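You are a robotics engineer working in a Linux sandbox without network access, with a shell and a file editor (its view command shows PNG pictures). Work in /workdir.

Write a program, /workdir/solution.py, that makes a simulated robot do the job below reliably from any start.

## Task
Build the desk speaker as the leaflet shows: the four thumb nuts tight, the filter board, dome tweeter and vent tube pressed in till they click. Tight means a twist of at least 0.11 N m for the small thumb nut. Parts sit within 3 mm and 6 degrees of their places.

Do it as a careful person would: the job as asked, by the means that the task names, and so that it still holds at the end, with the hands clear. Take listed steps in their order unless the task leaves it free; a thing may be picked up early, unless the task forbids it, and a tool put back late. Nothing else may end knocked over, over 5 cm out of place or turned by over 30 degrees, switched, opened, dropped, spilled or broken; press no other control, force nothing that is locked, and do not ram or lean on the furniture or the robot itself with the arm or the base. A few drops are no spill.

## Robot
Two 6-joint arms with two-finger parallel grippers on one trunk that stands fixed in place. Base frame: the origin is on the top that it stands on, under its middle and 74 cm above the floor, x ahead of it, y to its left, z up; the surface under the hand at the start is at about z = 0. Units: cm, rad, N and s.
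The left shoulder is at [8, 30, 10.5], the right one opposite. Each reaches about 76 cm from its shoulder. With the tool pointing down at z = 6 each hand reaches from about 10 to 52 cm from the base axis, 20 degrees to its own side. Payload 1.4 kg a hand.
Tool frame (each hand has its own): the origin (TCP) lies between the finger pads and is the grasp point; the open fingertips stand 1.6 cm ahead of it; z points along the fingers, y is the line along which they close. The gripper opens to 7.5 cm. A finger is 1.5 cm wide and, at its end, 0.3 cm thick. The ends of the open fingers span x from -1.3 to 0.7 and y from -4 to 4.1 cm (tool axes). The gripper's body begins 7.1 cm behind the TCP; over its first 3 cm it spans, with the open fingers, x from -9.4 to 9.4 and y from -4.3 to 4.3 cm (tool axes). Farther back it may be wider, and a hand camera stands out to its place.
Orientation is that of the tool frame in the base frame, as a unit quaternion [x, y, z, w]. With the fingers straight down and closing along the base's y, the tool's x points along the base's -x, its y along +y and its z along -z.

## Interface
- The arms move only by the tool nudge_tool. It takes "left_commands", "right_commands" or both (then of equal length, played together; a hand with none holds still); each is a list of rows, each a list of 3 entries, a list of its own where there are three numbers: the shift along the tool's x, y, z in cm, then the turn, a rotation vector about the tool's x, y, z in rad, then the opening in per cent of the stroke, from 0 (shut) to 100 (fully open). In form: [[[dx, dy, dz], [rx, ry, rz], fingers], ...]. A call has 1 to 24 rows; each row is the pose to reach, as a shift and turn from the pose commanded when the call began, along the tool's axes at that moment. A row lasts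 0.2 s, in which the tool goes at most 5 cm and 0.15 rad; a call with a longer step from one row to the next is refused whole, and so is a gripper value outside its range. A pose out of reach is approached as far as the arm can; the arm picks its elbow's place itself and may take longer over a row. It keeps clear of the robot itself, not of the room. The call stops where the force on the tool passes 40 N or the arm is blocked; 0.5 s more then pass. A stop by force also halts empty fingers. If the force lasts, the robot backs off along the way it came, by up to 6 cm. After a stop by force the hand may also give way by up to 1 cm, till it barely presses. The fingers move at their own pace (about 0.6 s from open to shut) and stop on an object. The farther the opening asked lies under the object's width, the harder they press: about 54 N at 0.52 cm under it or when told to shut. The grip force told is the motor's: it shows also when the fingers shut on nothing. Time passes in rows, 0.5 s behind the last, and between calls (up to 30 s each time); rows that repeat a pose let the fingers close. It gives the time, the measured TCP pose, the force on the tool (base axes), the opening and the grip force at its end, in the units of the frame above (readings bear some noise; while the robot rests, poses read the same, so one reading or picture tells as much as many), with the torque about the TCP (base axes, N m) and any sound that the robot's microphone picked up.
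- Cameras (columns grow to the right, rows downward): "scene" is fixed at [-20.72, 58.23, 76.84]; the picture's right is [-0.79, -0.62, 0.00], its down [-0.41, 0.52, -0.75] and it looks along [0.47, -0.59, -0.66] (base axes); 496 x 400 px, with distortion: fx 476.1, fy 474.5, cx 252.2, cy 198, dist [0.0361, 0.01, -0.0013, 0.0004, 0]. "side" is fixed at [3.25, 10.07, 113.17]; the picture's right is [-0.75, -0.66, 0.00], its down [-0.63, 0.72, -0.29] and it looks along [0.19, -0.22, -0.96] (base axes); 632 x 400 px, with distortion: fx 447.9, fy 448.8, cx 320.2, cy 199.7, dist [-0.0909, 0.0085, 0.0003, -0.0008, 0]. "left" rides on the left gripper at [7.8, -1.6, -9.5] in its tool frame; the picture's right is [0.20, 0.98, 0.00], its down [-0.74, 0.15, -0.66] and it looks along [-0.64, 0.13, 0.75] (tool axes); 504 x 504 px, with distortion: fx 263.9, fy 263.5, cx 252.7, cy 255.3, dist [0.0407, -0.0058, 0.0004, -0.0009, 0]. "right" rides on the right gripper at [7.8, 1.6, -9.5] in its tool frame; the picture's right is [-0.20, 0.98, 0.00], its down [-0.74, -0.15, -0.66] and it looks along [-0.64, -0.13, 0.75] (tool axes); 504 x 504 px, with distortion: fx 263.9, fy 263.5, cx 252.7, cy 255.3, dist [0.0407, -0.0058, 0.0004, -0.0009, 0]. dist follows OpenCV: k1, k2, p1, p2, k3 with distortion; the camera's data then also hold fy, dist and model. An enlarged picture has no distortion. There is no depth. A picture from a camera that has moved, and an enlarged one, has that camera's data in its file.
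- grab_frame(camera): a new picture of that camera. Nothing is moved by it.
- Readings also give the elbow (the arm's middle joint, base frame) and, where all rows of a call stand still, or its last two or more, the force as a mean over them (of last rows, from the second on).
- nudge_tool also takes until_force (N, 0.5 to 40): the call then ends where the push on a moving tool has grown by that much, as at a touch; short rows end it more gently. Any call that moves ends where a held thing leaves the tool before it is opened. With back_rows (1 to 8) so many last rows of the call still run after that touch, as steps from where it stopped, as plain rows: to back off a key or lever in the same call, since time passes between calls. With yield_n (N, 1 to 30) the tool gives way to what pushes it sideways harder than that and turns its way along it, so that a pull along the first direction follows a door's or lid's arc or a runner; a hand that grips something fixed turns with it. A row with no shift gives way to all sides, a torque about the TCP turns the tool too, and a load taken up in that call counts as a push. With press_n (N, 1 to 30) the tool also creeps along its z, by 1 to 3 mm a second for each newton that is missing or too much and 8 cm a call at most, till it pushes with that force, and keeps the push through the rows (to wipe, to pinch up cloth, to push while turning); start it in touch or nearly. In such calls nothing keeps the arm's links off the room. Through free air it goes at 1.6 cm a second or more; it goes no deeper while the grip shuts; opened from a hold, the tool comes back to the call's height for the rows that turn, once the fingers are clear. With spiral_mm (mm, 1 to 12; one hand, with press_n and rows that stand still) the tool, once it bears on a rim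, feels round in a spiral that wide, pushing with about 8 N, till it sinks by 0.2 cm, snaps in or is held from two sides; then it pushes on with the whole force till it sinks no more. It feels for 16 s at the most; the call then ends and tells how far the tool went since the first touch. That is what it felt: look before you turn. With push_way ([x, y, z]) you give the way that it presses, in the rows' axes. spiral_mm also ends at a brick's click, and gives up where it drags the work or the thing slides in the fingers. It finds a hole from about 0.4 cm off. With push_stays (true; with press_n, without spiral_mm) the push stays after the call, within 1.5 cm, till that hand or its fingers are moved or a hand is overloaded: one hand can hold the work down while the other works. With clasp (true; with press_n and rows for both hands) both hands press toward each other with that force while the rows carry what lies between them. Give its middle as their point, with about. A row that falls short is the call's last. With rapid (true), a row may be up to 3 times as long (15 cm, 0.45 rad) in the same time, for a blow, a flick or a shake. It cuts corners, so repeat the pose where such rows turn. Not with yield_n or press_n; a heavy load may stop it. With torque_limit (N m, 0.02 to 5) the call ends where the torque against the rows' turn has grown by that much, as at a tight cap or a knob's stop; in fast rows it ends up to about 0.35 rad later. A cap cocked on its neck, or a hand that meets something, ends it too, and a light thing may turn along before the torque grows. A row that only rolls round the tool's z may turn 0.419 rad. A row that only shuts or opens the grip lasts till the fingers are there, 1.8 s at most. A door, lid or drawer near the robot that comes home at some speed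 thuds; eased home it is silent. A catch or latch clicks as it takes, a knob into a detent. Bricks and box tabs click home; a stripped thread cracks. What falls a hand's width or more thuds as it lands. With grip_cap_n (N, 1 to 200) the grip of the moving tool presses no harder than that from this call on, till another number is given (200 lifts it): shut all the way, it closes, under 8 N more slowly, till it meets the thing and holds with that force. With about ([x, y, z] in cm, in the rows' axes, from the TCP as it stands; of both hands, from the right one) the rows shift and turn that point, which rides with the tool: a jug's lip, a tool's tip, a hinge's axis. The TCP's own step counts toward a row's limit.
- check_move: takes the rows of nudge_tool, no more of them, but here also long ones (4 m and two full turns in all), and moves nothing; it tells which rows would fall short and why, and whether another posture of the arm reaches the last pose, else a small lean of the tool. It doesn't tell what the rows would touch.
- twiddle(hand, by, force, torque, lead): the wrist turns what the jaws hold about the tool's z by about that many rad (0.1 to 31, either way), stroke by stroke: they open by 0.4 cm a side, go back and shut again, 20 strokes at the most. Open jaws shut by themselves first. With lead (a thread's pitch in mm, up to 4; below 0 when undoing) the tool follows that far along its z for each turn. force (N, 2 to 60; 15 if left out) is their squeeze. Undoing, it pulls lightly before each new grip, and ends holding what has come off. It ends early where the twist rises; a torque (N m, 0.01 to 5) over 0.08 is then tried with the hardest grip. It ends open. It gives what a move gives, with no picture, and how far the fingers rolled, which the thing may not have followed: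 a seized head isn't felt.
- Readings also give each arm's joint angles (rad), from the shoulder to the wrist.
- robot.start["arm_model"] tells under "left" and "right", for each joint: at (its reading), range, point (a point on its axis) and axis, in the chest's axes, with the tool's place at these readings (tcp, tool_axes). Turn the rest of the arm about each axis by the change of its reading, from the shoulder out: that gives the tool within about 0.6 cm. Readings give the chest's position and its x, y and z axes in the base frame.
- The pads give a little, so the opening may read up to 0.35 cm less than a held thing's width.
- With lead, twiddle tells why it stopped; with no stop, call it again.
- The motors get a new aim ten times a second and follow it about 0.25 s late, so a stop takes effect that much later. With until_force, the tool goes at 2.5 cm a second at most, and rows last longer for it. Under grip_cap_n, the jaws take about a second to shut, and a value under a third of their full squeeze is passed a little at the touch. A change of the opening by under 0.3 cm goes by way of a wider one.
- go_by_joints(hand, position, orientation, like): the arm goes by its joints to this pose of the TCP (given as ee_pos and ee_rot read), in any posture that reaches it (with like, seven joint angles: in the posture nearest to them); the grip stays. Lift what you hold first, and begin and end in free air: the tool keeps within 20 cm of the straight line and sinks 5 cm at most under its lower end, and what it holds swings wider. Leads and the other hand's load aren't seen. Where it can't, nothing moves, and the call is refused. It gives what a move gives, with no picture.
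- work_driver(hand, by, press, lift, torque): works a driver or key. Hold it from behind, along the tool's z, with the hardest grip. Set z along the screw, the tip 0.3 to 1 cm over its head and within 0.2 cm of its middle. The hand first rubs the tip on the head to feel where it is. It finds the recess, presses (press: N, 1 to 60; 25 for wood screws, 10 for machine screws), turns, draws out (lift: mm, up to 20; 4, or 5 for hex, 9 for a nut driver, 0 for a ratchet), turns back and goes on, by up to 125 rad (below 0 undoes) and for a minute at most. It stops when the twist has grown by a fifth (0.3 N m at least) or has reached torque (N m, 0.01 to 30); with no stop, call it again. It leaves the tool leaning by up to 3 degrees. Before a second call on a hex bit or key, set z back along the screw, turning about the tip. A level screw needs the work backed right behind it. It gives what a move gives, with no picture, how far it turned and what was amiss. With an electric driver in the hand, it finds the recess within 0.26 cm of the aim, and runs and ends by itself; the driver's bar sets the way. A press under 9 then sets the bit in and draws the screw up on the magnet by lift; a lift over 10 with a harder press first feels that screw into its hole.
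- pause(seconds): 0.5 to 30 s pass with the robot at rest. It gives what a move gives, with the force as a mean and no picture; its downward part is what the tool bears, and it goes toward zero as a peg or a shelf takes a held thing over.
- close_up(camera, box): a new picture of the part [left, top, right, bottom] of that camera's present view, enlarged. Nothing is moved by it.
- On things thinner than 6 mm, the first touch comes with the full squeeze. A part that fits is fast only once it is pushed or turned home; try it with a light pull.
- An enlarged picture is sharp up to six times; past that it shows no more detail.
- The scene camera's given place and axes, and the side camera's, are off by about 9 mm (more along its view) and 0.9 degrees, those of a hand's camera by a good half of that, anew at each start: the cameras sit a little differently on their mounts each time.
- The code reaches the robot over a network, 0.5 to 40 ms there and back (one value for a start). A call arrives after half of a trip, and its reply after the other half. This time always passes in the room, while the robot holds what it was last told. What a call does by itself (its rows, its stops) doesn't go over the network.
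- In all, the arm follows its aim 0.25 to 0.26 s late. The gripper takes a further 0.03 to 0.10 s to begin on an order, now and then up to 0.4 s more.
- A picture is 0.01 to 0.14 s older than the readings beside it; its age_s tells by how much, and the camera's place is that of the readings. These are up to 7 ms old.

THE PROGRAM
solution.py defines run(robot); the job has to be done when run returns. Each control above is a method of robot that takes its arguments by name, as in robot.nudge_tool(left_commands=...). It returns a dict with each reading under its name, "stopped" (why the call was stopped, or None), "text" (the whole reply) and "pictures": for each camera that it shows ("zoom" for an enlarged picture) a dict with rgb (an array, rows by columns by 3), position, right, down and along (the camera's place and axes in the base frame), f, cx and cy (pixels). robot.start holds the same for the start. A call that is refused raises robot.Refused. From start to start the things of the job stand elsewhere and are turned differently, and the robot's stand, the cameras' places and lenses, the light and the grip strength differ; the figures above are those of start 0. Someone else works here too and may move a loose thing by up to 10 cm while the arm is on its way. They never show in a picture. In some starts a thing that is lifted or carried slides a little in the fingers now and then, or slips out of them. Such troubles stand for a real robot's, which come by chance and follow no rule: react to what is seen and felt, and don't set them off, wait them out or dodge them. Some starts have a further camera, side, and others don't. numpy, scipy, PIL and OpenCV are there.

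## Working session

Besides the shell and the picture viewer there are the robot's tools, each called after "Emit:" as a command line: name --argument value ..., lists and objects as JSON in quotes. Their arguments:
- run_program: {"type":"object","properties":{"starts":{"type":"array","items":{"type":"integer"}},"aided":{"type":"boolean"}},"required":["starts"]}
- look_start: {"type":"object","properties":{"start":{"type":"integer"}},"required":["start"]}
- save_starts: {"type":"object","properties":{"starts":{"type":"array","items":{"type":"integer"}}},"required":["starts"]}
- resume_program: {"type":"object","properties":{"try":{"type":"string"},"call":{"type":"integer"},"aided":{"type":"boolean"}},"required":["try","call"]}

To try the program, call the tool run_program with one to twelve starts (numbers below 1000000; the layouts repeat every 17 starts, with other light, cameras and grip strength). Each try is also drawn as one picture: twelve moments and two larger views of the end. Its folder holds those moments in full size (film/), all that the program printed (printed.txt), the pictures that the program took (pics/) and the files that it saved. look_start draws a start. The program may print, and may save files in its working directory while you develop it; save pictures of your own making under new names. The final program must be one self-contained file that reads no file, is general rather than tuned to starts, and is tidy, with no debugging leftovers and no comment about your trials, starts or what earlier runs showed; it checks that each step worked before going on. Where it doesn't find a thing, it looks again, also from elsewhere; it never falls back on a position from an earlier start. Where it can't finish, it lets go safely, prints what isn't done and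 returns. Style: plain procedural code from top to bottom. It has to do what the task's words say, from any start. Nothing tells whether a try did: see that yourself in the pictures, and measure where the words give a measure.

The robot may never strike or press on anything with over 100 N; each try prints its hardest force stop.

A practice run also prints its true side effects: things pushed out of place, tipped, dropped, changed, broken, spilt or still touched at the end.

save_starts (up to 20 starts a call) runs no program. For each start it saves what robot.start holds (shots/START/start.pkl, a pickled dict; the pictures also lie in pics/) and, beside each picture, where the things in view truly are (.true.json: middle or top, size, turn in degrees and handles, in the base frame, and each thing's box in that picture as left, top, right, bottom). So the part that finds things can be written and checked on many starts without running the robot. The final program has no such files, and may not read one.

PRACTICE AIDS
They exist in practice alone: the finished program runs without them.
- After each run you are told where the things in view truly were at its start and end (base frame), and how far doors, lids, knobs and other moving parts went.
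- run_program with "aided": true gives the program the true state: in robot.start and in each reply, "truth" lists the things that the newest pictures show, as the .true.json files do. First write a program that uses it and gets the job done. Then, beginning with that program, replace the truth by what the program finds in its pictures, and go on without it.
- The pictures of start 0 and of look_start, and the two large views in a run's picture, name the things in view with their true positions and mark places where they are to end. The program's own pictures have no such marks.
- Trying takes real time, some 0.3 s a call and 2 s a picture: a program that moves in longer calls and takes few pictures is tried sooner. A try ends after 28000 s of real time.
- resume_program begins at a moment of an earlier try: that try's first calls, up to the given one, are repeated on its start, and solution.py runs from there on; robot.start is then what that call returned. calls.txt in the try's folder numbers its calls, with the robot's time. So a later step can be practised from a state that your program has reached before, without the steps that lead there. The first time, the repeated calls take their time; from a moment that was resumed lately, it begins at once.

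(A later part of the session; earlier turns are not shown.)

Emit:
run_program --starts '[103,105,106,108,110,111,113,114,115,116,117,121]' --aided true

```text
start 103: the program crashed; ended at 1519 s after 945 calls; force stops 1, the hardest at 40 N; side effects: sp dowel1 is still touched; picture: runs/018_start103/film.png
truly, at the start (base frame, cm): desk speaker cabinet middle [31.5, 17.9, 3.6], turned -176.0 degrees; damping ring middle [50.7, -2.0, 1.1], turned 151.0 degrees; window brace middle [35.0, 4.5, 3.6], turned -90.0 degrees; walnut dowel middle [39.5, -11.7, 1.5], turned -121.0 degrees; walnut dowel middle [26.6, 31.4, 1.5], turned -126.0 degrees; walnut dowel middle [14.5, 4.8, 1.5], turned -63.0 degrees; walnut dowel middle [50.3, 27.7, 1.5], turned -163.0 degrees; front baffle middle [54.9, 60.0, 2.5], turned -141.0 degrees; bass driver middle [20.0, 41.7, 3.5], turned -153.0 degrees; filter board middle [50.0, 17.4, 1.3], turned 75.0 degrees; small thumb nut middle [61.6, -10.8, 0.7], turned 106.0 degrees; small thumb nut middle [38.3, -7.6, 0.7], turned -127.0 degrees; small thumb nut middle [35.5, -17.2, 0.7], turned -33.0 degrees; small thumb nut middle [45.5, -15.8, 0.7], turned -123.0 degrees; dome tweeter middle [26.2, 61.0, 1.4], turned 86.0 degrees; bass vent tube middle [37.5, 33.1, 2.3], turned -134.0 degrees
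truly, at the end (base frame, cm): desk speaker cabinet middle [23.6, 14.3, 3.6], turned -171.0 degrees; damping ring middle [28.1, 14.9, 2.3], turned 175.0 degrees; window brace middle [21.9, 14.0, 4.2], turned -171.0 degrees; walnut dowel middle [32.5, 22.0, 9.2], turned 66.0 degrees; walnut dowel middle [18.6, -2.4, 0.4], turned -42.0 degrees; walnut dowel middle [41.8, 39.6, 1.5], turned 69.0 degrees; walnut dowel middle [33.0, 21.5, 7.0], turned -63.0 degrees; front baffle middle [54.9, 60.0, 2.5], turned -141.0 degrees; bass driver middle [20.0, 41.7, 3.5], turned -153.0 degrees; filter board middle [17.5, 13.4, 2.5], turned -171.0 degrees; small thumb nut middle [61.6, -10.8, 0.7], turned 106.0 degrees; small thumb nut middle [38.3, -7.6, 0.7], turned -127.0 degrees; small thumb nut middle [35.5, -17.2, 0.7], turned -33.0 degrees; small thumb nut middle [45.5, -15.8, 0.7], turned -123.0 degrees; dome tweeter middle [26.2, 61.0, 1.4], turned 86.0 degrees; bass vent tube middle [36.7, 36.3, 1.8], turned -160.0 degrees
Traceback (most recent call last):
  File "solution.py", line 2235, in run
    while done < min(len(STEPS), DEV["stop"]) and (done in DEV["skip"].get(START, ()) or checkpoint(done) or do_step(STEPS[done]) or go_on(done)):  #DEV
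                                                                                                             ~~~~~~~^^^^^^^^^^^^^
  File "solution.py", line 2201, in do_step
    if take(thing, way) and (insert(hand, step, place) if way["final"] else set_down(hand, way["goal"])):
                             ~~~~~~^^^^^^^^^^^^^^^^^^^
  File "solution.py", line 2262, in insert
    return _insert(hand, step, place)
  File "solution.py", line 2043, in insert
    if W[hand]["load"] and not has_slipped(hand) and enter(job, attempt):
                                                     ~~~~~^^^^^^^^^^^^^^
  File "solution.py", line 1948, in enter
    if not inspect(job, attempt > 0):
           ~~~~~~~^^^^^^^^^^^^^^^^^^
  File "solution.py", line 1907, in inspect
    view = snap(job["hand"], around(job["thing"], 1.5))
  File "solution.py", line 724, in snap
    return develop(name, call("close_up", camera=name, box=np.r_[middle - half, middle + half].tolist())["pictures"]["zoom"])
                         ~~~~^^^^^^^^^^^^^^^^^^^^^^^^^^^^^^^^^^^^^^^^^^^^^^^^^^^^^^^^^^^^^^^^^^^^^^^^^^^
  File "solution.py", line 1028, in call
    note_call(name, arguments, reply)  #DEV
    ~~~~~~~~~^^^^^^^^^^^^^^^^^^^^^^^^
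  File "solution.py", line 95, in note_call
    if DEV['n'] > DEV['max_calls'] or DEV['pics'] > DEV['max_pics'] or time.process_time() - DEV['cpu0'] > DEV['max_cpu'] or time.time() - DEV['t0'] > DEV['max_wall']: raise Budget()
                                                                                                                                                                        ^^^^^^^^^^^^^^
<run_path>.Budget

start 105: the program ran to its end; ended at 974 s after 503 calls; force stops 0; side effects: none; picture: runs/018_start105/film.png
truly, at the start (base frame, cm): desk speaker cabinet middle [16.0, -3.7, 3.6], turned 78.0 degrees; damping ring middle [44.5, -46.1, 1.1], turned -172.0 degrees; window brace middle [30.0, -20.5, 3.6], turned -90.0 degrees; walnut dowel middle [44.0, -12.2, 1.5], turned 20.0 degrees; walnut dowel middle [37.3, -12.9, 1.5], turned -56.0 degrees; walnut dowel middle [29.9, 10.7, 1.5], turned 64.0 degrees; walnut dowel middle [41.2, -14.1, 1.5], turned 101.0 degrees; front baffle middle [43.0, 28.7, 2.5], turned -90.0 degrees; bass driver middle [17.2, 18.8, 3.5], turned -108.0 degrees; filter board middle [45.7, -27.9, 1.3], turned -76.0 degrees; small thumb nut middle [44.1, -40.5, 0.7], turned 162.0 degrees; small thumb nut middle [31.1, -37.1, 0.7], turned 29.0 degrees; small thumb nut middle [25.1, -43.8, 0.7], turned 62.0 degrees; small thumb nut middle [31.2, -7.8, 0.7], turned -4.0 degrees; dome tweeter middle [24.0, 34.3, 1.4], turned 14.0 degrees; bass vent tube middle [45.9, -3.6, 2.3], turned 136.0 degrees
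truly, at the end (base frame, cm): desk speaker cabinet middle [16.0, -3.7, 3.6], turned 77.0 degrees; window brace middle [16.3, -1.9, 4.2], turned -102.0 degrees; walnut dowel middle [12.6, 7.7, 6.9], turned 65.0 degrees; walnut dowel middle [8.1, -12.4, 7.0], turned -1.0 degrees; walnut dowel middle [23.9, 5.1, 6.9], turned 133.0 degrees; front baffle middle [16.0, -3.6, 8.5], turned 77.0 degrees; bass driver middle [14.9, -8.0, 7.9], turned 167.0 degrees; filter board middle [17.3, 2.4, 2.5], turned 77.0 degrees; small thumb nut middle [12.4, -4.1, 9.5], turned -154.0 degrees; small thumb nut middle [11.0, -10.6, 9.5], turned 60.0 degrees; small thumb nut middle [18.9, -5.6, 9.5], turned 108.0 degrees; small thumb nut middle [17.4, -12.0, 9.5], turned -35.0 degrees; dome tweeter middle [14.7, 3.1, 8.0], turned -89.0 degrees; bass vent tube middle [20.6, 1.7, 7.1], turned 123.0 degrees
The speaker is built.

start 106: the program ran to its end; ended at 1320 s after 667 calls; force stops 0; side effects: none; picture: runs/018_start106/film.png
truly, at the start (base frame, cm): desk speaker cabinet middle [33.7, 24.2, 3.6], turned -92.0 degrees; damping ring middle [53.9, -15.7, 1.1], turned -1.0 degrees; window brace middle [35.0, 4.5, 3.6], turned -90.0 degrees; walnut dowel middle [38.6, -16.7, 1.5], turned 134.0 degrees; walnut dowel middle [41.2, -9.9, 1.5], turned 11.0 degrees; walnut dowel middle [43.4, 32.5, 1.5], turned -178.0 degrees; walnut dowel middle [47.3, -5.1, 1.5], turned 8.0 degrees; front baffle middle [53.5, 59.7, 2.5], turned -131.0 degrees; bass driver middle [25.5, 46.7, 3.5], turned -85.0 degrees; filter board middle [19.3, 18.5, 1.3], turned 82.0 degrees; small thumb nut middle [27.5, -22.0, 0.7], turned 65.0 degrees; small thumb nut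 middle [20.7, 11.1, 0.7], turned 172.0 degrees; small thumb nut middle [23.6, 2.2, 0.7], turned 79.0 degrees; small thumb nut middle [46.9, 8.1, 0.7], turned -89.0 degrees; dome tweeter middle [13.6, 46.7, 1.4], turned 12.0 degrees; bass vent tube middle [26.3, 8.7, 2.3], turned -95.0 degrees
truly, at the end (base frame, cm): desk speaker cabinet middle [33.8, 24.2, 3.6], turned -92.0 degrees; walnut dowel middle [27.7, 14.0, 6.9], turned 167.0 degrees; walnut dowel middle [39.9, 34.3, 7.0], turned 77.0 degrees; walnut dowel middle [39.3, 13.7, 6.9], turned 54.0 degrees; front baffle middle [33.9, 24.1, 8.5], turned -92.0 degrees; bass driver middle [34.0, 28.8, 7.9], turned -91.0 degrees; filter board middle [33.6, 18.0, 2.5], turned -92.0 degrees; small thumb nut middle [37.2, 25.3, 9.5], turned 71.0 degrees; small thumb nut middle [30.8, 32.2, 9.5], turned -130.0 degrees; small thumb nut middle [30.6, 25.5, 9.5], turned 179.0 degrees; small thumb nut middle [37.4, 31.9, 9.5], turned -46.0 degrees; dome tweeter middle [36.4, 17.9, 8.0], turned -65.0 degrees; bass vent tube middle [30.3, 18.0, 7.1], turned 59.0 degrees
The speaker is built.

start 108: the program ran to its end; ended at 1049 s after 543 calls; force stops 0; side effects: none; picture: runs/018_start108/film.png
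truly, at the start (base frame, cm): desk speaker cabinet middle [21.6, 0.5, 3.6], turned 66.0 degrees; damping ring middle [58.5, -35.9, 1.1], turned 119.0 degrees; window brace middle [35.0, -15.5, 3.6], turned -90.0 degrees; walnut dowel middle [48.1, -19.7, 1.5], turned -73.0 degrees; walnut dowel middle [14.8, -15.9, 1.5], turned -156.0 degrees; walnut dowel middle [49.7, -26.9, 1.5], turned 113.0 degrees; front baffle middle [50.6, 42.6, 2.5], turned 158.0 degrees; bass driver middle [42.8, 21.4, 3.5], turned -9.0 degrees; filter board middle [49.1, 0.2, 1.3], turned -94.0 degrees; small thumb nut middle [46.6, -39.5, 0.7], turned 53.0 degrees; small thumb nut middle [30.1, -29.5, 0.7], turned -115.0 degrees; small thumb nut middle [35.9, -7.1, 0.7], turned -12.0 degrees; small thumb nut middle [53.2, -24.7, 0.7], turned 177.0 degrees; dome tweeter middle [31.6, 22.7, 1.4], turned -77.0 degrees; bass vent tube middle [53.7, -17.2, 2.3], turned 95.0 degrees; leaflet middle [67.3, 3.2, 13.3], turned -90.0 degrees
truly, at the end (base frame, cm): desk speaker cabinet middle [21.6, 0.5, 3.6], turned 66.0 degrees; window brace middle [22.4, 2.1, 4.2], turned -114.0 degrees; walnut dowel middle [31.1, 7.5, 6.9], turned -58.0 degrees; walnut dowel middle [12.1, -6.5, 6.9], turned -13.0 degrees; walnut dowel middle [20.6, 12.3, 6.9], turned -170.0 degrees; front baffle middle [21.6, 0.5, 8.5], turned 65.0 degrees; bass driver middle [19.7, -3.7, 7.9], turned -25.0 degrees; filter board middle [24.2, 6.1, 2.5], turned 66.0 degrees; small thumb nut middle [18.1, 0.7, 9.5], turned 76.0 degrees; small thumb nut middle [15.3, -5.3, 9.5], turned -97.0 degrees; small thumb nut middle [21.4, -8.1, 9.5], turned -29.0 degrees; small thumb nut middle [24.1, -2.0, 9.5], turned -179.0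 degrees; dome tweeter middle [21.8, 7.3, 8.0], turned -117.0 degrees; bass vent tube middle [27.3, 4.7, 7.1], turned 129.0 degrees
The speaker is built.

start 110: the program ran to its end; ended at 997 s after 518 calls; force stops 0; side effects: none; picture: runs/018_start110/film.png
truly, at the start (base frame, cm): desk speaker cabinet middle [33.5, 24.0, 3.6], turned -90.0 degrees; damping ring middle [49.2, -1.0, 1.1], turned -13.0 degrees; window brace middle [35.0, 4.5, 3.6], turned -90.0 degrees; walnut dowel middle [17.4, 16.6, 1.5], turned -9.0 degrees; walnut dowel middle [22.0, 20.5, 1.5], turned 79.0 degrees; walnut dowel middle [27.6, -16.0, 1.5], turned 100.0 degrees; walnut dowel middle [18.7, 11.6, 1.5], turned -94.0 degrees; front baffle middle [49.9, 61.8, 2.5], turned 63.0 degrees; bass driver middle [15.0, 43.9, 3.5], turned 90.0 degrees; filter board middle [50.4, -17.3, 1.3], turned -113.0 degrees; small thumb nut middle [47.1, -11.7, 0.7], turned -93.0 degrees; small thumb nut middle [24.1, -6.9, 0.7], turned -39.0 degrees; small thumb nut middle [23.7, 7.9, 0.7], turned 139.0 degrees; small thumb nut middle [27.1, -22.6, 0.7], turned 116.0 degrees; dome tweeter middle [48.4, 23.7, 1.4], turned 134.0 degrees; bass vent tube middle [49.2, 37.2, 2.3], turned -36.0 degrees
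truly, at the end (base frame, cm): desk speaker cabinet middle [33.5, 24.0, 3.6], turned -90.0 degrees; walnut dowel middle [39.3, 34.3, 6.9], turned 34.0 degrees; walnut dowel middle [39.3, 13.7, 6.9], turned 124.0 degrees; walnut dowel middle [27.7, 13.7, 6.9], turned -57.0 degrees; front baffle middle [33.5, 24.0, 8.5], turned -91.0 degrees; bass driver middle [33.6, 28.6, 7.9], turned -1.0 degrees; filter board middle [33.5, 17.8, 2.5], turned -90.0 degrees; small thumb nut middle [30.2, 25.3, 9.5], turned -121.0 degrees; small thumb nut middle [36.9, 31.9, 9.5], turned -36.0 degrees; small thumb nut middle [30.3, 32.0, 9.5], turned 141.0 degrees; small thumb nut middle [36.8, 25.3, 9.5], turned 128.0 degrees; dome tweeter middle [36.2, 17.8, 8.0], turned 118.0 degrees; bass vent tube middle [30.1, 17.8, 7.1], turned -82.0 degrees
The speaker is built.

start 111: the program ran to its end; ended at 1110 s after 581 calls; force stops 0; side effects: none; picture: runs/018_start111/film.png
truly, at the start (base frame, cm): desk speaker cabinet middle [19.0, 20.4, 3.6], turned -128.0 degrees; damping ring middle [2.4, -16.1, 1.1], turned -146.0 degrees; window brace middle [17.3, -3.9, 3.6], turned -135.0 degrees; walnut dowel middle [15.2, -14.9, 1.5], turned -114.0 degrees; walnut dowel middle [6.5, -3.4, 1.5], turned 27.0 degrees; walnut dowel middle [29.1, -5.7, 1.5], turned -28.0 degrees; front baffle middle [67.1, 22.8, 2.5], turned -34.0 degrees; bass driver middle [34.9, 34.9, 3.5], turned 32.0 degrees; filter board middle [34.2, 11.1, 1.3], turned -48.0 degrees; small thumb nut middle [35.3, -7.3, 0.7], turned 30.0 degrees; small thumb nut middle [19.5, -21.7, 0.7], turned -50.0 degrees; small thumb nut middle [28.0, -15.3, 0.7], turned -78.0 degrees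; small thumb nut middle [18.0, -26.0, 0.7], turned -176.0 degrees; dome tweeter middle [58.7, 39.8, 1.4], turned 147.0 degrees; bass vent tube middle [42.5, -0.1, 2.3], turned -144.0 degrees; leaflet middle [52.1, -11.0, 13.3], turned -137.0 degrees
truly, at the end (base frame, cm): desk speaker cabinet middle [18.9, 20.4, 3.6], turned -128.0 degrees; walnut dowel middle [17.1, 8.7, 6.9], turned -117.0 degrees; walnut dowel middle [8.0, 15.9, 6.9], turned -5.0 degrees; front baffle middle [19.0, 20.4, 8.5], turned -129.0 degrees; bass driver middle [21.9, 23.9, 7.9], turned -38.0 degrees; filter board middle [15.1, 15.5, 2.5], turned -129.0 degrees; small thumb nut middle [21.4, 28.6, 9.5], turned -63.0 degrees; small thumb nut middle [17.2, 23.4, 9.5], turned -13.0 degrees; small thumb nut middle [26.5, 24.5, 9.5], turned -80.0 degrees; small thumb nut middle [22.4, 19.3, 9.5], turned -162.0 degrees; dome tweeter middle [17.2, 13.8, 8.0], turned 63.0 degrees; bass vent tube middle [12.5, 17.7, 7.1], turned -123.0 degrees; leaflet middle [52.1, -11.0, 13.3], turned -137.0 degrees
The speaker is built.

start 113: the program ran to its end; ended at 1006 s after 532 calls; force stops 0; side effects: none; picture: runs/018_start113/film.png
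truly, at the start (base frame, cm): desk speaker cabinet middle [31.7, 22.6, 3.6], turned -87.0 degrees; damping ring middle [52.7, -4.8, 1.1], turned -20.0 degrees; window brace middle [35.0, 4.5, 3.6], turned -90.0 degrees; walnut dowel middle [15.7, 18.8, 1.5], turned -90.0 degrees; walnut dowel middle [50.3, 15.3, 1.5], turned 93.0 degrees; walnut dowel middle [48.6, 30.1, 1.5], turned -108.0 degrees; walnut dowel middle [41.5, 25.1, 1.5], turned -101.0 degrees; front baffle middle [48.0, 53.7, 2.5], turned -90.0 degrees; bass driver middle [23.9, 45.1, 3.5], turned -18.0 degrees; filter board middle [55.0, -17.0, 1.3], turned -119.0 degrees; small thumb nut middle [50.5, 19.2, 0.7], turned -37.0 degrees; small thumb nut middle [16.4, 15.7, 0.7], turned 171.0 degrees; small thumb nut middle [44.2, 16.9, 0.7], turned 157.0 degrees; small thumb nut middle [29.5, -14.7, 0.7], turned -80.0 degrees; dome tweeter middle [28.4, 62.1, 1.4], turned 117.0 degrees; bass vent tube middle [43.5, 32.4, 2.3], turned -22.0 degrees
truly, at the end (base frame, cm): desk speaker cabinet middle [31.7, 22.6, 3.6], turned -87.0 degrees; walnut dowel middle [26.4, 12.0, 6.9], turned 58.0 degrees; walnut dowel middle [38.0, 12.6, 6.9], turned -144.0 degrees; front baffle middle [31.7, 22.6, 8.5], turned -88.0 degrees; bass driver middle [31.5, 27.2, 7.9], turned -88.0 degrees; filter board middle [32.1, 16.4, 2.5], turned -87.0 degrees; small thumb nut middle [28.4, 23.7, 9.5], turned -170.0 degrees; small thumb nut middle [28.1, 30.4, 9.5], turned -137.0 degrees; small thumb nut middle [34.7, 30.7, 9.5], turned 175.0 degrees; small thumb nut middle [35.0, 24.0, 9.5], turned -84.0 degrees; dome tweeter middle [34.7, 16.5, 8.0], turned 30.0 degrees; bass vent tube middle [28.6, 16.3, 7.1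], turned -63.0 degrees
The speaker is built.

start 114: the program ran to its end; ended at 1141 s after 617 calls; force stops 0; side effects: none; picture: runs/018_start114/film.png
truly, at the start (base frame, cm): desk speaker cabinet middle [28.6, 19.6, 3.6], turned -100.0 degrees; damping ring middle [50.0, 0.0, 1.1], turned -129.0 degrees; window brace middle [35.0, 4.5, 3.6], turned -90.0 degrees; walnut dowel middle [59.7, 1.5, 1.5], turned 141.0 degrees; walnut dowel middle [15.3, 8.6, 1.5], turned 60.0 degrees; walnut dowel middle [45.7, 16.3, 1.5], turned -113.0 degrees; walnut dowel middle [52.6, 28.7, 1.5], turned 24.0 degrees; front baffle middle [49.4, 61.6, 2.5], turned -104.0 degrees; bass driver middle [15.4, 42.6, 3.5], turned 87.0 degrees; filter board middle [49.7, -20.5, 1.3], turned 133.0 degrees; small thumb nut middle [50.9, 6.8, 0.7], turned -156.0 degrees; small thumb nut middle [53.1, -6.4, 0.7], turned 82.0 degrees; small thumb nut middle [23.3, -2.5, 0.7], turned 54.0 degrees; small thumb nut middle [27.3, -13.7, 0.7], turned -134.0 degrees; dome tweeter middle [21.0, 63.8, 1.4], turned 118.0 degrees; bass vent tube middle [43.2, 24.0, 2.3], turned 113.0 degrees
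truly, at the end (base frame, cm): desk speaker cabinet middle [28.6, 19.6, 3.6], turned -100.0 degrees; walnut dowel middle [32.5, 8.4, 6.9], turned 135.0 degrees; walnut dowel middle [21.1, 10.5, 6.9], turned -48.0 degrees; front baffle middle [28.6, 19.6, 8.5], turned -100.0 degrees; bass driver middle [29.4, 24.1, 7.9], turned -11.0 degrees; filter board middle [27.5, 13.5, 2.5], turned -100.0 degrees; small thumb nut middle [33.3, 26.8, 9.5], turned 171.0 degrees; small thumb nut middle [32.1, 20.2, 9.5], turned 57.0 degrees; small thumb nut middle [26.8, 28.0, 9.5], turned 60.0 degrees; small thumb nut middle [25.6, 21.4, 9.5], turned 138.0 degrees; dome tweeter middle [30.2, 13.0, 8.0], turned 16.0 degrees; bass vent tube middle [24.2, 14.1, 7.1], turned 87.0 degrees
The speaker is built.

start 115: the program crashed; ended at 1618 s after 884 calls; force stops 0; side effects: sp dome is still touched; picture: runs/018_start115/film.png
truly, at the start (base frame, cm): desk speaker cabinet middle [47.0, -12.4, 3.6], turned 1.0 degrees; damping ring middle [6.5, -10.2, 1.1], turned 40.0 degrees; window brace middle [24.5, -5.0, 3.6], turned -180.0 degrees; walnut dowel middle [48.6, 2.6, 1.5], turned 142.0 degrees; walnut dowel middle [35.1, -23.6, 1.5], turned 78.0 degrees; front baffle middle [73.7, -18.0, 2.5], turned -180.0 degrees; bass driver middle [55.7, 15.4, 3.5], turned -154.0 degrees; filter board middle [26.9, -20.1, 1.3], turned 177.0 degrees; small thumb nut middle [-1.2, -25.6, 0.7], turned -175.0 degrees; small thumb nut middle [30.5, 3.1, 0.7], turned -65.0 degrees; small thumb nut middle [31.1, -7.5, 0.7], turned 156.0 degrees; small thumb nut middle [10.8, 8.8, 0.7], turned 86.0 degrees; dome tweeter middle [70.4, -5.6, 1.4], turned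 103.0 degrees; bass vent tube middle [20.3, -19.1, 2.3], turned -163.0 degrees; leaflet middle [44.0, -36.4, 13.3], turned -180.0 degrees
truly, at the end (base frame, cm): desk speaker cabinet middle [33.5, 24.1, 3.6], turned 0.0 degrees; window brace middle [35.2, 24.1, 4.2], turned 180.0 degrees; walnut dowel middle [43.8, 29.9, 6.9], turned 79.0 degrees; walnut dowel middle [43.7, 18.3, 6.9], turned 124.0 degrees; front baffle middle [33.5, 24.1, 8.5], turned -1.0 degrees; bass driver middle [28.9, 24.2, 7.9], turned -91.0 degrees; small thumb nut middle [-1.2, -25.6, 0.7], turned -175.0 degrees; small thumb nut middle [25.5, 20.9, 9.5], turned -92.0 degrees; small thumb nut middle [32.2, 20.8, 9.5], turned 149.0 degrees; small thumb nut middle [25.6, 27.5, 9.5], turned 110.0 degrees; dome tweeter middle [39.6, 26.6, 11.0], turned 131.0 degrees; bass vent tube middle [39.7, 20.6, 7.1], turned -103.0 degrees; leaflet middle [44.0, -36.4, 13.3], turned -180.0 degrees
Traceback (most recent call last):
  File "solution.py", line 2235, in run
    while done < min(len(STEPS), DEV["stop"]) and (done in DEV["skip"].get(START, ()) or checkpoint(done) or do_step(STEPS[done]) or go_on(done)):  #DEV
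                                                                                                             ~~~~~~~^^^^^^^^^^^^^
  File "solution.py", line 2201, in do_step
    if take(thing, way) and (insert(hand, step, place) if way["final"] else set_down(hand, way["goal"])):
                             ~~~~~~^^^^^^^^^^^^^^^^^^^
  File "solution.py", line 2262, in insert
    return _insert(hand, step, place)
  File "solution.py", line 2038, in insert
    if not check_load(hand) or np.linalg.norm(aim(job, high)[:3, 3] - above[:3, 3]) < 1:
           ~~~~~~~~~~^^^^^^
  File "solution.py", line 1745, in check_load
    view, A = view or snap(hand, around(thing, 0.8)), adjoint(inv(relative(arm, thing)[0]) @ at(0, 0, 1.2))
                      ~~~~^^^^^^^^^^^^^^^^^^^^^^^^^^
  File "solution.py", line 724, in snap
    return develop(name, call("close_up", camera=name, box=np.r_[middle - half, middle + half].tolist())["pictures"]["zoom"])
                         ~~~~^^^^^^^^^^^^^^^^^^^^^^^^^^^^^^^^^^^^^^^^^^^^^^^^^^^^^^^^^^^^^^^^^^^^^^^^^^^
  File "solution.py", line 1028, in call
    note_call(name, arguments, reply)  #DEV
    ~~~~~~~~~^^^^^^^^^^^^^^^^^^^^^^^^
  File "solution.py", line 95, in note_call
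    if DEV['n'] > DEV['max_calls'] or DEV['pics'] > DEV['max_pics'] or time.process_time() - DEV['cpu0'] > DEV['max_cpu'] or time.time() - DEV['t0'] > DEV['max_wall']: raise Budget()
                                                                                                                                                                        ^^^^^^^^^^^^^^
<run_path>.Budget

start 116: the program ran to its end; ended at 1025 s after 521 calls; force stops 0; side effects: none; picture: runs/018_start116/film.png
truly, at the start (base frame, cm): desk speaker cabinet middle [31.1, 26.1, 3.6], turned 5.0 degrees; damping ring middle [32.7, 12.6, 1.1], turned -145.0 degrees; window brace middle [35.0, 4.5, 3.6], turned -90.0 degrees; walnut dowel middle [58.2, -18.0, 1.5], turned 103.0 degrees; walnut dowel middle [41.0, 13.3, 1.5], turned 176.0 degrees; walnut dowel middle [33.2, -19.6, 1.5], turned 119.0 degrees; walnut dowel middle [22.6, 11.9, 1.5], turned -18.0 degrees; front baffle middle [40.8, 66.2, 2.2], turned -88.0 degrees; bass driver middle [39.1, 45.9, 3.5], turned -75.0 degrees; filter board middle [46.4, 11.3, 1.3], turned 71.0 degrees; small thumb nut middle [57.6, -0.9, 0.7], turned 139.0 degrees; small thumb nut middle [15.8, 20.0, 0.7], turned 86.0 degrees; small thumb nut middle [36.1, -9.5, 0.7], turned -108.0 degrees; small thumb nut middle [23.8, 8.5, 0.7], turned 68.0 degrees; dome tweeter middle [14.8, 48.3, 1.4], turned -125.0 degrees; bass vent tube middle [47.7, 19.8, 2.3], turned 69.0 degrees
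truly, at the end (base frame, cm): desk speaker cabinet middle [31.1, 26.1, 3.6], turned 5.0 degrees; walnut dowel middle [41.8, 21.1, 6.9], turned 129.0 degrees; walnut dowel middle [36.3, 16.2, 0.4], turned 68.0 degrees; front baffle middle [31.2, 26.1, 8.5], turned 4.0 degrees; bass driver middle [26.5, 25.7, 7.9], turned -86.0 degrees; filter board middle [37.2, 26.6, 2.5], turned 5.0 degrees; small thumb nut middle [29.6, 29.3, 9.5], turned 127.0 degrees; small thumb nut middle [23.5, 22.2, 9.5], turned 131.0 degrees; small thumb nut middle [30.1, 22.7, 9.5], turned -105.0 degrees; small thumb nut middle [23.0, 28.8, 9.5], turned 58.0 degrees; dome tweeter middle [37.1, 29.2, 8.0], turned 179.0 degrees; bass vent tube middle [37.6, 23.1, 7.1], turned 59.0 degrees
The speaker is built.

start 117: the program ran to its end; ended at 1222 s after 638 calls; force stops 0; side effects: none; picture: runs/018_start117/film.png
truly, at the start (base frame, cm): desk speaker cabinet middle [29.0, 26.9, 3.6], turned 6.0 degrees; damping ring middle [50.2, -2.3, 1.1], turned 127.0 degrees; window brace middle [35.0, 4.5, 3.6], turned -90.0 degrees; walnut dowel middle [33.1, -20.4, 1.5], turned 111.0 degrees; walnut dowel middle [40.8, 15.9, 1.5], turned -133.0 degrees; walnut dowel middle [41.8, -21.8, 1.5], turned -97.0 degrees; walnut dowel middle [24.0, 5.0, 1.5], turned 8.0 degrees; front baffle middle [54.1, 59.6, 2.4], turned -167.0 degrees; bass driver middle [27.6, 47.3, 3.5], turned 74.0 degrees; filter board middle [47.0, 12.5, 1.3], turned 88.0 degrees; small thumb nut middle [44.7, -18.7, 0.7], turned 92.0 degrees; small thumb nut middle [23.1, -1.4, 0.7], turned -122.0 degrees; small thumb nut middle [52.3, -9.1, 0.7], turned -103.0 degrees; small thumb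 nut middle [33.2, -11.3, 0.7], turned 142.0 degrees; dome tweeter middle [22.9, 64.2, 1.4], turned 23.0 degrees; bass vent tube middle [46.8, 30.0, 2.3], turned 110.0 degrees
truly, at the end (base frame, cm): desk speaker cabinet middle [29.0, 26.9, 3.6], turned 6.0 degrees; walnut dowel middle [39.8, 22.2, 6.9], turned 152.0 degrees; walnut dowel middle [38.6, 33.7, 6.9], turned -28.0 degrees; front baffle middle [29.0, 26.9, 8.5], turned 6.0 degrees; bass driver middle [24.4, 26.5, 7.9], turned 6.0 degrees; filter board middle [35.1, 27.6, 2.5], turned 6.0 degrees; small thumb nut middle [27.4, 30.1, 9.5], turned 120.0 degrees; small thumb nut middle [21.5, 22.8, 9.5], turned -133.0 degrees; small thumb nut middle [28.1, 23.5, 9.5], turned 155.0 degrees; small thumb nut middle [20.8, 29.4, 9.5], turned -167.0 degrees; dome tweeter middle [34.9, 30.2, 8.0], turned -47.0 degrees; bass vent tube middle [35.5, 24.1, 7.1], turned 100.0 degrees
The speaker is built.

start 121: the program crashed; ended at 1593 s after 867 calls; force stops 0; side effects: sp dome is still touched; picture: runs/018_start121/film.png
truly, at the start (base frame, cm): desk speaker cabinet middle [48.5, 15.0, 3.6], turned -72.0 degrees; damping ring middle [14.2, -22.1, 1.1], turned -116.0 degrees; window brace middle [29.5, 0.0, 3.6], turned -180.0 degrees; front baffle middle [65.6, -12.6, 2.0], turned -178.0 degrees; bass driver middle [75.5, 7.5, 3.5], turned 177.0 degrees; filter board middle [1.8, -14.6, 1.3], turned 146.0 degrees; small thumb nut middle [14.2, 3.2, 0.7], turned 126.0 degrees; small thumb nut middle [34.2, -15.0, 0.7], turned -163.0 degrees; small thumb nut middle [24.3, 10.9, 0.7], turned 104.0 degrees; small thumb nut middle [43.8, -16.7, 0.7], turned 66.0 degrees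; dome tweeter middle [81.4, -26.4, 1.4], turned -70.0 degrees; bass vent tube middle [49.4, -2.6, 2.3], turned -136.0 degrees
truly, at the end (base frame, cm): desk speaker cabinet middle [30.2, 27.0, 3.6], turned 30.0 degrees; walnut dowel middle [36.2, 37.2, 6.9], turned -4.0 degrees; front baffle middle [30.2, 27.0, 8.5], turned 30.0 degrees; bass driver middle [26.2, 24.7, 7.9], turned -60.0 degrees; filter board middle [35.6, 30.1, 2.5], turned 30.0 degrees; small thumb nut middle [21.7, 25.9, 9.5], turned 136.0 degrees; small thumb nut middle [30.8, 23.5, 9.5], turned -169.0 degrees; small thumb nut middle [25.0, 20.2, 9.5], turned 76.0 degrees; small thumb nut middle [27.5, 29.2, 9.5], turned 76.0 degrees; dome tweeter middle [34.2, 32.4, 10.2], turned 82.0 degrees; bass vent tube middle [37.3, 27.1, 7.1], turned -105.0 degrees
Traceback (most recent call last):
  File "solution.py", line 2235, in run
    while done < min(len(STEPS), DEV["stop"]) and (done in DEV["skip"].get(START, ()) or checkpoint(done) or do_step(STEPS[done]) or go_on(done)):  #DEV
                                                                                                             ~~~~~~~^^^^^^^^^^^^^
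  File "solution.py", line 2201, in do_step
    if take(thing, way) and (insert(hand, step, place) if way["final"] else set_down(hand, way["goal"])):
                             ~~~~~~^^^^^^^^^^^^^^^^^^^
  File "solution.py", line 2262, in insert
    return _insert(hand, step, place)
  File "solution.py", line 2043, in insert
    if W[hand]["load"] and not has_slipped(hand) and enter(job, attempt):
                                                     ~~~~~^^^^^^^^^^^^^^
  File "solution.py", line 1953, in enter
    drop_in(job, W["rng"].normal(0, 0.035 * max(0, min(attempt - 1, 4)), 2))
    ~~~~~~~^^^^^^^^^^^^^^^^^^^^^^^^^^^^^^^^^^^^^^^^^^^^^^^^^^^^^^^^^^^^^^^^^
  File "solution.py", line 1921, in drop_in
    settle(hand, aim(job, entry + 0.3, off), relative(W[hand], job["thing"])[0][:3, 3], 0.07)
    ~~~~~~^^^^^^^^^^^^^^^^^^^^^^^^^^^^^^^^^^^^^^^^^^^^^^^^^^^^^^^^^^^^^^^^^^^^^^^^^^^^^^^^^^^
  File "solution.py", line 1663, in settle
    free = land(hand, T)
  File "solution.py", line 1268, in land
    reply = nudge(hand, line(hand, T, step, 14) + [chain(hand, q + SHAKE * share)[-1] for share in (1, -0.9, 0.75, -0.6, 0.45, -0.3, 0.15, 0)])
  File "solution.py", line 1186, in nudge
    reply = call("nudge_tool", **{hand + "_commands": rows}, **options)
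  File "solution.py", line 1028, in call
    note_call(name, arguments, reply)  #DEV
    ~~~~~~~~~^^^^^^^^^^^^^^^^^^^^^^^^
  File "solution.py", line 95, in note_call
    if DEV['n'] > DEV['max_calls'] or DEV['pics'] > DEV['max_pics'] or time.process_time() - DEV['cpu0'] > DEV['max_cpu'] or time.time() - DEV['t0'] > DEV['max_wall']: raise Budget()
                                                                                                                                                                        ^^^^^^^^^^^^^^
<run_path>.Budget
```

```bash
cd /workdir; dev/sum.sh 018
```

```text
103 BEGIN ,,,,,,....|0:l8ep+|1:l24sep+|2:l0eep+!+|3:l8 dropped(TEST-dowel)  lost(dowel) l8 lost(dowel) .l56ep?!? lost(dowel) l0 HELDUP e HELDUP e HELDUP e HELDUP e HELDUP e HELDUP e HELDUP e HELDUP esl8*ss MOVED(cabinet) seeeeeeeesl24s HELDUP e HELDUP e HELDUP e HELDUP e HELDUP e HELDUP e HELDUP e HELDUP es.NOPLANl0s HELDUP e HELDUP e HELDUP e HELDUP e HELDUP e HELDUP e HELDUP e HELDUP esNOPLANl0 HELDUP e HELDUP e HELDUP e HELDUP e HELDUP e HELDUP e HELDUP e HELDUP essNOPLANl0s HELDUP  HELDUP e HELDUP e HELDUP e HELDUP e HELDUP e HELDUP e HELDUP e HELDUP esNOPLANl0 HELDUP e HELDUP e HELDUP e HELDUP e HELDUP e HELDUP e HELDUP e HELDUP es... lost(dowel) .s,... lost(tube) NOPLANNOPLANl64 MAKEWAY(right) s*s HELDUP eeeeeeee*ssNOPLANNOPLANl64*eeeeeeee*sNOPLANNOPLANl0 HELDUP e HELDUP e HELDUP e HELDUP e HELDUP e HELDUP ee SLID(dowel) essNOPLANNOPLANl0eeeee || t=1519.2 calls [945] rss 215 cpu 151 wall 3200
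105 BEGIN ,,,,,,|0:r16sep?|1:r0ep?!?|2:r0ep+!+|3:r0ep+|4:r0ep+|5:r8sep+|6:r8ep+|7:l8sep+|8:l8sep+|9:r0ep+[r-8 4.5]ttT|10:r0ep?[r0 3.8]tttT|11:r0ep+[r-8 4.3]tttT|12:r0sep+[r16 3.0]ttT|13:r8sssl24sep+|14:l0ep+s || t=974.3 calls [503] rss 202 cpu 109 wall 2383
106 BEGIN ,,,,,,..|0:l0*eep?|1:r16>sl8sep+|2:l0eeeep+!+|3:l8 lost(dowel) .l90>s lost(dowel) .....s,l24ep+|4:l24eeeeep+|5:r24ssseep+|6:NOPLAN DRAG(none) .....l-8ssep+|7:l44 dropped(baffle)  lost(baffle) .l36s SLID(baffle) sep+|8:l0ssep+|9:l0sep+[l-8 4.5]ttT|10:l0ep+[l0 4.2]ttT|11:l0 MOVED(nut) l0 lost(nut) l-8*ep+[l-8 4.5]ttT|12:l24eeep+[l0 4.2]ttT|13:l0 dropped(TEST-tube)  lost(tube) ...,..,l40l-39ss lost(tube) l64s**ep+!+|14:l0**ep+s || t=1320.0 calls [667] rss 205 cpu 204 wall 2842
108 BEGIN ,,,,,s,s.|0:r32>r0ssep+|1:r24 lost(ring) r40>s*l8*seps+|2:r0ssep+|3:r0ep+|4:r8ep+|5:r16sep+|6:r16ep+|7:l8ssseep+|8:l16ssep+|9:r0ep+[r0 4.2]ttT|10:r0ep+[r0 4.2]tttT|11:r8*eep+[r0 4.1]tttT|12:r8ssep+[r0 4.2]ttttT|13:r24ep+|14:l0ep+!+ || t=1049.1 calls [543] rss 203 cpu 116 wall 2506
110 BEGIN ,,,,,s,s...|0:r8>sl0ep?|1:l24sep+|2:l0ep+!+|3:l0ep+|4:l0ep+|5:l0ep+|6:l16ep+|7:l8ssep+|8:l0sep+|9:l0ep+[l0 4.2]ttT|10:l0sep+[l-8 4.3]ttT|11:l32seeep+[l0 4.2]tttT|12:l32ssep+[l0 4.2]ttT|13:l8ep+|14:l0eps+!+s || t=996.9 calls [518] rss 197 cpu 107 wall 2363
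111 BEGIN ~,,,,,s,s.|0:l0> MAKEWAY(right) ssl16ssep+|1:r0>**l0 MAKEWAY(right) ssep+|2:r-24s*ep?!?|3:l0ep+|4:l8 MAKEWAY(right) sep+|5:l-16**ep+|6:l8 MAKEWAY(right) ep+|7:l32>sssl8ssep+|8:l8ssep+|9:l0sep+[l-8 4.6]ttT|10:l16ep+[l-8 4.5]tttT|11:l24 MAKEWAY(right) ep+[l0 1.6]ttT|12:l32 MAKEWAY(right) eep+[l0 4.3]tttT|13:l16ep+|14:l24ep+!+ || t=1109.9 calls [581] rss 208 cpu 136 wall 2587
113 BEGIN ,,,,,,...|0:r16>l0sseep?|1:r24>l8sep+|2:l0eeeep+!+|3:l0ep+|4:l0ep+|5:l8ep+|6:l8ep+|7:l16sep+|8:l0sep+|9:l0ep+[l-8 4.5]tttT|10:l0sssep+[l0 4.2]tttT|11:l0sep+[l-8 4.5]tttT|12:l16sep+[l-8 4.3]tttT|13:l0ep+!+|14:l0sep+ || t=1005.5 calls [532] rss 201 cpu 114 wall 2426
114 BEGIN ,,,,,,..|0:r16ssep+|1:l24ep+|2:l0eeeeeeeel0ep+!+|3:l0ep+|4:l8ep+|5:l16ep+|6:r44ssep+|7:l24seep+|8:l0sssep+|9:l0ep+[l0 4.3]ttT|10:l16sep+[l-8 4.3]ttT|11:l16eeeeeeeesl0ep?[l-8 4.5]ttT|12:l36seep+[l0 4.2]ttT|13:l0ep+|14:l0sep+ || t=1141.4 calls [617] rss 196 cpu 120 wall 2615
115 BEGIN ~,,,,,,........,..|0: BRING s*sssr0>sl16 MOVED(cabinet) ep?|1:l0*s*ep+|2:l0 MAKEWAY(right) seep+!+|3:l0ep+|4:l16ep?!?|5:l36 MAKEWAY(right) seep+|6:l-39**~l-39**~l-39**~l-39**l-39l-39............*********. MAKEWAY(left) ~ MAKEWAY(left) ~,,l-39l-39l-39l-39...............l-39**l-39*s**~*** SLID(dowel) l8ep+|7:r40>ssssl8sep+|8:l24ssseeeeeeee*ssl0sssep+|9:l0sep+[l0 4.3]ttT|10:l0ep+[l0 4.3]ttT|11:l8ep+[l-8 4.3]ttT|12:NOPLAN DRAG(none) .......,......***. FAILED(12) |13:l24 MAKEWAY(right) s*sep+!+|14:NOPLAN DRAG sl36s || t=1617.7 calls [884] rss 225 cpu 386 wall 3201
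116 BEGIN ,,,,, lost(tweeter) ,..|0:l8s dropped(board)  lost(board) . lost(dowel) .l8seep+|1:l0s MOVED(ring) ep+|2:l0eep+!+|3:l0ep+|4:NOPLANl32ep+|5:NOPLANr48sseps+|6:NOPLAN DRAG(none) .......,..,.,.,s, FAILED(6) |7:l16sep+|8:l0ssep+|9:l-8ep+[l-8 4.5]tttT|10:l0ep+[l-8 4.6]ttT|11:l16sep+[l-8 4.5]tttT|12:r44>sl0ep+[l-8 4.5]tttT|13:l8ep+|14:l0ep+ || t=1025.2 calls [521] rss 208 cpu 141 wall 2440
117 BEGIN ,,,,,,......|0:l0ep+|1:l24sep+|2:l0eep+!+|3:l0ep+|4:l0ep+|5:l32ep+|6:l40ep?!? lost(dowel) .,..,....,.**s,,.,,,..,,,., FAILED(6) |7:l16>sssl8sssep+|8:l0sep+|9:l0ep+[l-8 4.6]ttT|10:l16sep+[l-8 2.1]ttT|11:l36eeeeeeeel0sep+[l-8 4.5]tttT|12:l40ep+[l-8 4.5]ttT|13:l0ep+!+|14:l0ssep+ || t=1221.8 calls [638] rss 211 cpu 168 wall 2711
121 BEGIN ,,,,,,...|0: BRING  BRING  BRING s*ssr-24>* dropped(board)  lost(board) .r-8>**l0sep+|1:r-8>**l0sep+|2:l0ep+!+|3:l0ep+|4:l-16* lost(dowel) l8 MAKEWAY(right) **ep?!?|5:l24*ep+|6:l44l-24*l44*l-24* lost(dowel) l-32*r36>s*.......NOPLANl0sep+|7:r24>ssl8sssep+|8:NOPLAN DRAG s lost(driver) .l40ss*seeeeeeeessl0sep+|9:l0ep+[l0 4.3]tttT|10:l0ep+[l-8 4.7]ttT|11:l24 MAKEWAY(right) sseeep+[l0 4.2]ttT|12:l36sep+[l-8 4.5]ttT|13:l24ep+|14:NOPLAN DRAG sNOPLAN DRAG sr36>s SLID(tweeter)  SLID(tweeter) l0s || t=1587.1 calls [867] rss 211 cpu 233 wall 3201
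```

```bash
cd /workdir; f=runs/018_start117/log.txt; a=$(grep -n "CHECKPOINT step 6" $f | cut -d: -f1); sed -n "$a,+95p" $f | cut -c1-250 | grep -v "fit s"
```

```text
[190] CHECKPOINT step 6 call 190 cpu 58 wall 471
[191] bolts 62.5 0.08410416094192258 0.03264097375507912 3.1597006488498383
[191] leaflet 1.6411628 (array([54., 25.]), np.float64(3.0000000000000004))
[192] bolts 89.0 0.1952530636448498 0.012557392610642842 3.0262318704731093
[192] leaflet 1.6469767 (array([54., 25.]), np.float64(3.0000000000000004))
[192] PLAN dowel ('left', 0, 40, 20, True, 1.57)
[192] travel left [ 0.95  0.96  0.79  0.66  1.47 -0.04] 55
[193] nudge_tool left t=304.7 rows 14  at [ 41.37 -20.74   5.94] lag [-0.22 -0.14 -0.24] F [-3.2, 4.4, -0.7] gap 2.36 0.1 
[194] fit left pic79 dowel loose share 0.82 col 0.99 blur 11.8 d [-0.03 -0.03  0.03] [ 0. -0. -0.]
[195] nudge_tool left t=307.5 rows 10  at [ 41.5  -21.76   4.09] lag [-0.14 -0.02 -0.01] F [4.2, -6.9, 1.3] gap 2.36 0.0 
[196] fit left pic80 dowel loose share 0.03 col 0.69 blur 13.6 d [0.01 0.03 0.08] [ 0. -0. -0.]
[197] nudge_tool left t=310.3 rows 9  at [ 41.25 -21.84   3.59] lag [0.11 0.06 0.07] F [-1.2, 3.1, -0.5] gap 2.36 0.0 
[197] settle [0.11 0.06 0.09] [ 0.02 -0.11 -0.08]
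[198] nudge_tool left t=312.7 rows 9  at [ 41.29 -21.79   3.6 ] lag [-0.04 -0.06  0.08] F [0.9, -0.4, 0.5] gap 2.36 0.0 
[198] settle [0.07 0.02 0.07] [-0.19  0.07 -0.06]
[199] nudge_tool left t=313.8 rows 2  at [ 41.27 -21.79   3.7 ] lag [ 0.03  0.02 -0.1 ] F [-1.7, 0.9, 0.4] gap 0.65 60.1 
[200] nudge_tool left t=315.3 rows 5  at [ 41.2  -21.81   8.18] lag [ 0.05 -0.   -0.5 ] F [-1.3, 2.8, -1.7] gap 0.65 59.9 
[201] fit left pic81 dowel held share 0.51 col 0.92 blur 8.1 d [ 0.09 -0.06  0.08] [-0.3 -0.8 -0. ]
[201] fit left pic81 dowel held share 0.26 col 0.68 blur 28.0 d [ 0.18 -0.17 -0.97] [-2.4 -2.5 -0.1]
[201] travel left [-0.14 -0.28  2.19  0.52  1.53  0.01] 78
[202] nudge_tool left t=321.0 rows 22  at [37.75 33.14 12.28] lag [ 0.04  0.16 -0.34] F [-0.3, -0.9, 1.1] gap 0.65 60.0 
[203] fit left pic82 cabinet loose share 0.45 col 0.88 blur 17.5 d [ 0.03  0.06 -0.07] [0.  0.  0.1]
[204] fit left pic83 dowel held share 0.14 col 0.97 blur 2.8 d [-0.02  0.02  0.02] [0.6 0.6 0.1]
[204] fit left pic83 dowel held share 0.11 col 0.77 blur 26.8 d [ 0.09 -0.18 -1.13] [-7.5 -4.4  0. ]
[205] nudge_tool left t=324.8 rows 9  at [37.7  33.35 11.32] lag [ 0.08  0.09 -0.  ] F [-0.7, -0.8, 0.0] gap 0.65 60.4 
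[206] fit left pic84 cabinet loose share 0.55 col 0.95 blur 17.7 d [-0.   -0.01 -0.  ] [ 0.1 -0.1 -0.1]
[206] fit left pic84 dowel held share 0.32 col 0.97 blur 2.7 d [-0.02  0.01  0.01] [-0.   0.2  0. ]
[206] fit left pic84 dowel held share 0.20 col 0.99 blur 20.7 d [-0.01 -0.   -1.25] [-1.2 -0.8 -0. ]
[207] nudge_tool left t=328.4 rows 9  at [37.81 33.41 11.12] lag [-0.03  0.02 -0.1 ] F [0.5, 0.7, 0.0] gap 0.65 59.8 
[207] settle [-0.02  0.01 -0.1 ] [-0.04 -0.12  0.17]
[208] nudge_tool left t=330.7 rows 9  at [37.83 33.46 11.04] lag [-0.04 -0.05 -0.02] F [-0.8, 0.7, -0.5] gap 0.65 60.1 
[208] settle [-0.06 -0.06 -0.02] [0.12 0.33 0.05]
[209] nudge_tool left t=333.0 rows 9  at [37.74 33.42 10.96] lag [0.05 0.   0.06] F [-0.6, -0.4, -1.2] gap 0.65 60.0 
[209] settle [ 0.07 -0.01  0.07] [-0.01 -0.35 -0.02]
[210] nudge_tool left t=334.6 rows 5  at [37.85 33.45 10.15] lag [-0.05 -0.04 -0.23] F [1.0, -0.7, 2.4] gap 0.65 59.6 
[210] ENTER dowel 0 [ 0.06 -0.04 -0.57] [ 0.01 -0.01  0.08]
[211] nudge_tool left t=336.2 rows 5 {'until_force': 6} at [37.88 33.45  8.96] lag [-0.09 -0.04 -1.21] F [0.1, -0.3, 0.8] gap 0.65 60.1 stopped in row 5 (left hand): the force on the tool changed by
[211] PUSH dowel [ 0.09 -0.08  0.04] [-0.25 -0.21  0.13]
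[212] nudge_tool left t=337.3 rows 2  at [37.89 33.43  8.97] lag [-0.1  -0.01 -0.02] F [-0.5, 1.1, -0.7] gap 2.05 0.1 
[213] nudge_tool left t=338.4 rows 3  at [37.91 33.42 11.65] lag [-0.04  0.04  0.33] F [-2.8, 0.3, -2.6] gap 2.05 0.2 
[214] fit left pic85 cabinet loose share 0.38 col 0.79 blur 19.3 d [ 0.03 -0.01  0.02] [-0.1 -0.1 -0.1]
[214] fit left pic85 dowel loose share 0.24 col 1.00 blur 11.3 d [-0.01 -0.03 -0.21] [ 0.1 -0.1 -0. ]
[214] PLACED dowel None [-0.    0.    0.02] [-0. -0.  0.] False TRUE in cabinet [10.27  5.86  6.9 ] foot [5.4, 8.4] yaw -36 tilt 0 cabinet [29.0, 26.9, 3.6] 6.0
[215] nudge_tool left t=340.0 rows 2  at [37.94 33.44 11.8 ] lag [-0.06  0.    0.17] F [0.2, 0.2, -1.0] gap 0.0 46.1 
[216] nudge_tool left t=342.6 rows 10  at [37.91 33.49 10.49] lag [-0.05 -0.02  0.09] F [-0.5, 0.6, 0.3] gap 0.0 46.1 
[216] settle [-0.05 -0.06  0.09] [0.16 0.24 0.25]
[217] nudge_tool left t=344.1 rows 5 {'until_force': 10} at [38.72 33.64  9.43] lag [-0.86 -0.27 -1.25] F [1.1, 0.2, 3.4] gap 0.0 46.7 
[217] PRESS dowel 10 -0.4805198089431002 False
[218] nudge_tool left t=345.6 rows 5  at [37.84 33.48 10.86] lag [ 0.01 -0.    0.32] F [0.1, -0.1, -0.8] gap 0.0 46.2 
[219] nudge_tool left t=346.8 rows 2  at [37.83 33.49 10.94] lag [ 0.02 -0.04  0.24] F [0.3, -0.9, -1.6] gap 1.98 0.1 
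[220] nudge_tool left t=347.5 rows 1  at [37.78 33.5  11.5 ] lag [ 0.05 -0.01  0.24] F [-0.1, 0.4, -1.7] gap 1.98 0.0 
[221] fit left pic86 cabinet loose share 0.37 col 0.81 blur 21.3 d [0.02 0.04 0.  ] [-0.1 -0.1 -0. ]
[221] fit left pic86 dowel loose share 0.29 col 1.00 blur 11.5 d [ 0.02  0.02 -0.65] [-0.1  0.1  0. ]
[221] PLACED dowel None [-0.  0.  0.] [-0. -0.  0.] False TRUE in cabinet [10.27  5.86  6.9 ] foot [5.4, 8.4] yaw -34 tilt 0 cabinet [29.0, 26.9, 3.6] 6.0
[221] lost dowel [38.49 33.49  5.3 ]
[221] tile side 708.8161589010093 [41.  25.   0.5]
[222] try side dowel [41.17 61.14] score -1.69 share 0.20 part 1.00 px 113 match 0.90
[222] try side dowel [39.57 59.72] score -1.80 share 0.31 part 1.00 px 162 match 0.53
[222] try side dowel [38.37 61.83] score -1.82 share 0.05 part 1.00 px 174 match 0.44
[222] try side dowel [41.23 60.91] score -1.82 share 0.05 part 1.00 px 174 match 0.47
[222] try side dowel [42.23 21.86] score -1.14 share 0.00 part 0.07 px 6 match 1.00
[222] try side dowel [40.57 21.62] score -1.06 share 0.00 part 0.04 px 6 match 0.67
[222] try side dowel [43.43 22.55] score -1.06 share 0.00 part 0.03 px 6 match 0.67
[222] try side dowel [40.5  22.31] score -1.18 share 0.00 part 0.07 px 12 match 0.54
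[222] try side dowel [42.11 23.54] score -1.23 share 0.00 part 0.04 px 4 match 0.94
[222] try side dowel [43.22 21.87] score -1.05 share 0.00 part 0.05 px 8 match 0.91
[222] try side dowel [41.46 24.3 ] score -1.06 share 0.00 part 0.05 px 8 match 0.91
[222] try side dowel [40.39 22.4 ] score -1.12 share 0.00 part 0.02 px 4 match 1.00
[222] try side dowel [53.94 47.4 ] score -1.70 share 0.00 part 0.49 px 55 match 0.00
[222] try side dowel [52.34 48.83] score -1.77 share 0.00 part 1.00 px 169 match 0.00
[222] try side dowel [55.83 46.94] score -1.77 share 0.00 part 0.62 px 106 match 0.00
[222] try side dowel [52.97 47.86] score -1.77 share 0.00 part 0.62 px 104 match 0.00
[222] try side dowel [44.2  48.97] score -2.06 share 0.09 part 1.00 px 109 match 0.64
[222] try side dowel [43.19 50.57] score -1.85 share 0.44 part 0.99 px 169 match 0.99
[222] try side dowel [41.1  50.57] score -1.86 share 0.32 part 1.00 px 173 match 1.00
[222] try side dowel [41.46 49.37] score -1.89 share 0.00 part 0.85 px 149 match 0.45
[222] travel left [-0.31 -0.    1.72  1.36  1.54  0.03] 28
[223] nudge_tool left t=352.6 rows 8  at [29.   36.27 14.98] lag [0.1  0.12 0.02] F [-1.9, -0.9, -0.8] gap 1.98 0.1 
[223] scan left 1054.1724569411258
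[224] fit left pic88 cabinet loose share 0.72 col 0.98 blur 1.5 d [-0.04  0.1  -0.  ] [-0.   0.1 -0.1]
[224] fit left pic88 driver loose share 0.90 col 0.93 blur 0.7 d [0.03 0.06 0.05] [ 0.   0.1 -0.1]
[224] bolts 0.75 0.6192532894321375 0.036006065958928954 9.82331310827118
[224] bolt turn 0.7467539577722917
[224] fit left pic88 tube loose share 0.64 col 0.95 blur 2.5 d [-0.02  0.04 -0.09] [-0.   0.1 -0. ]
[224] try left dowel [44.43 33.97] score -1.24 share 0.88 part 0.13 px 17 match 1.00
[224] try left dowel [42.7 32.6] score -4.00 share 0.00 part 0.00 px 0 match 0.00
[224] try left dowel [42.77 32.14] score -4.00 share 0.00 part 0.00 px 0 match 0.00
```

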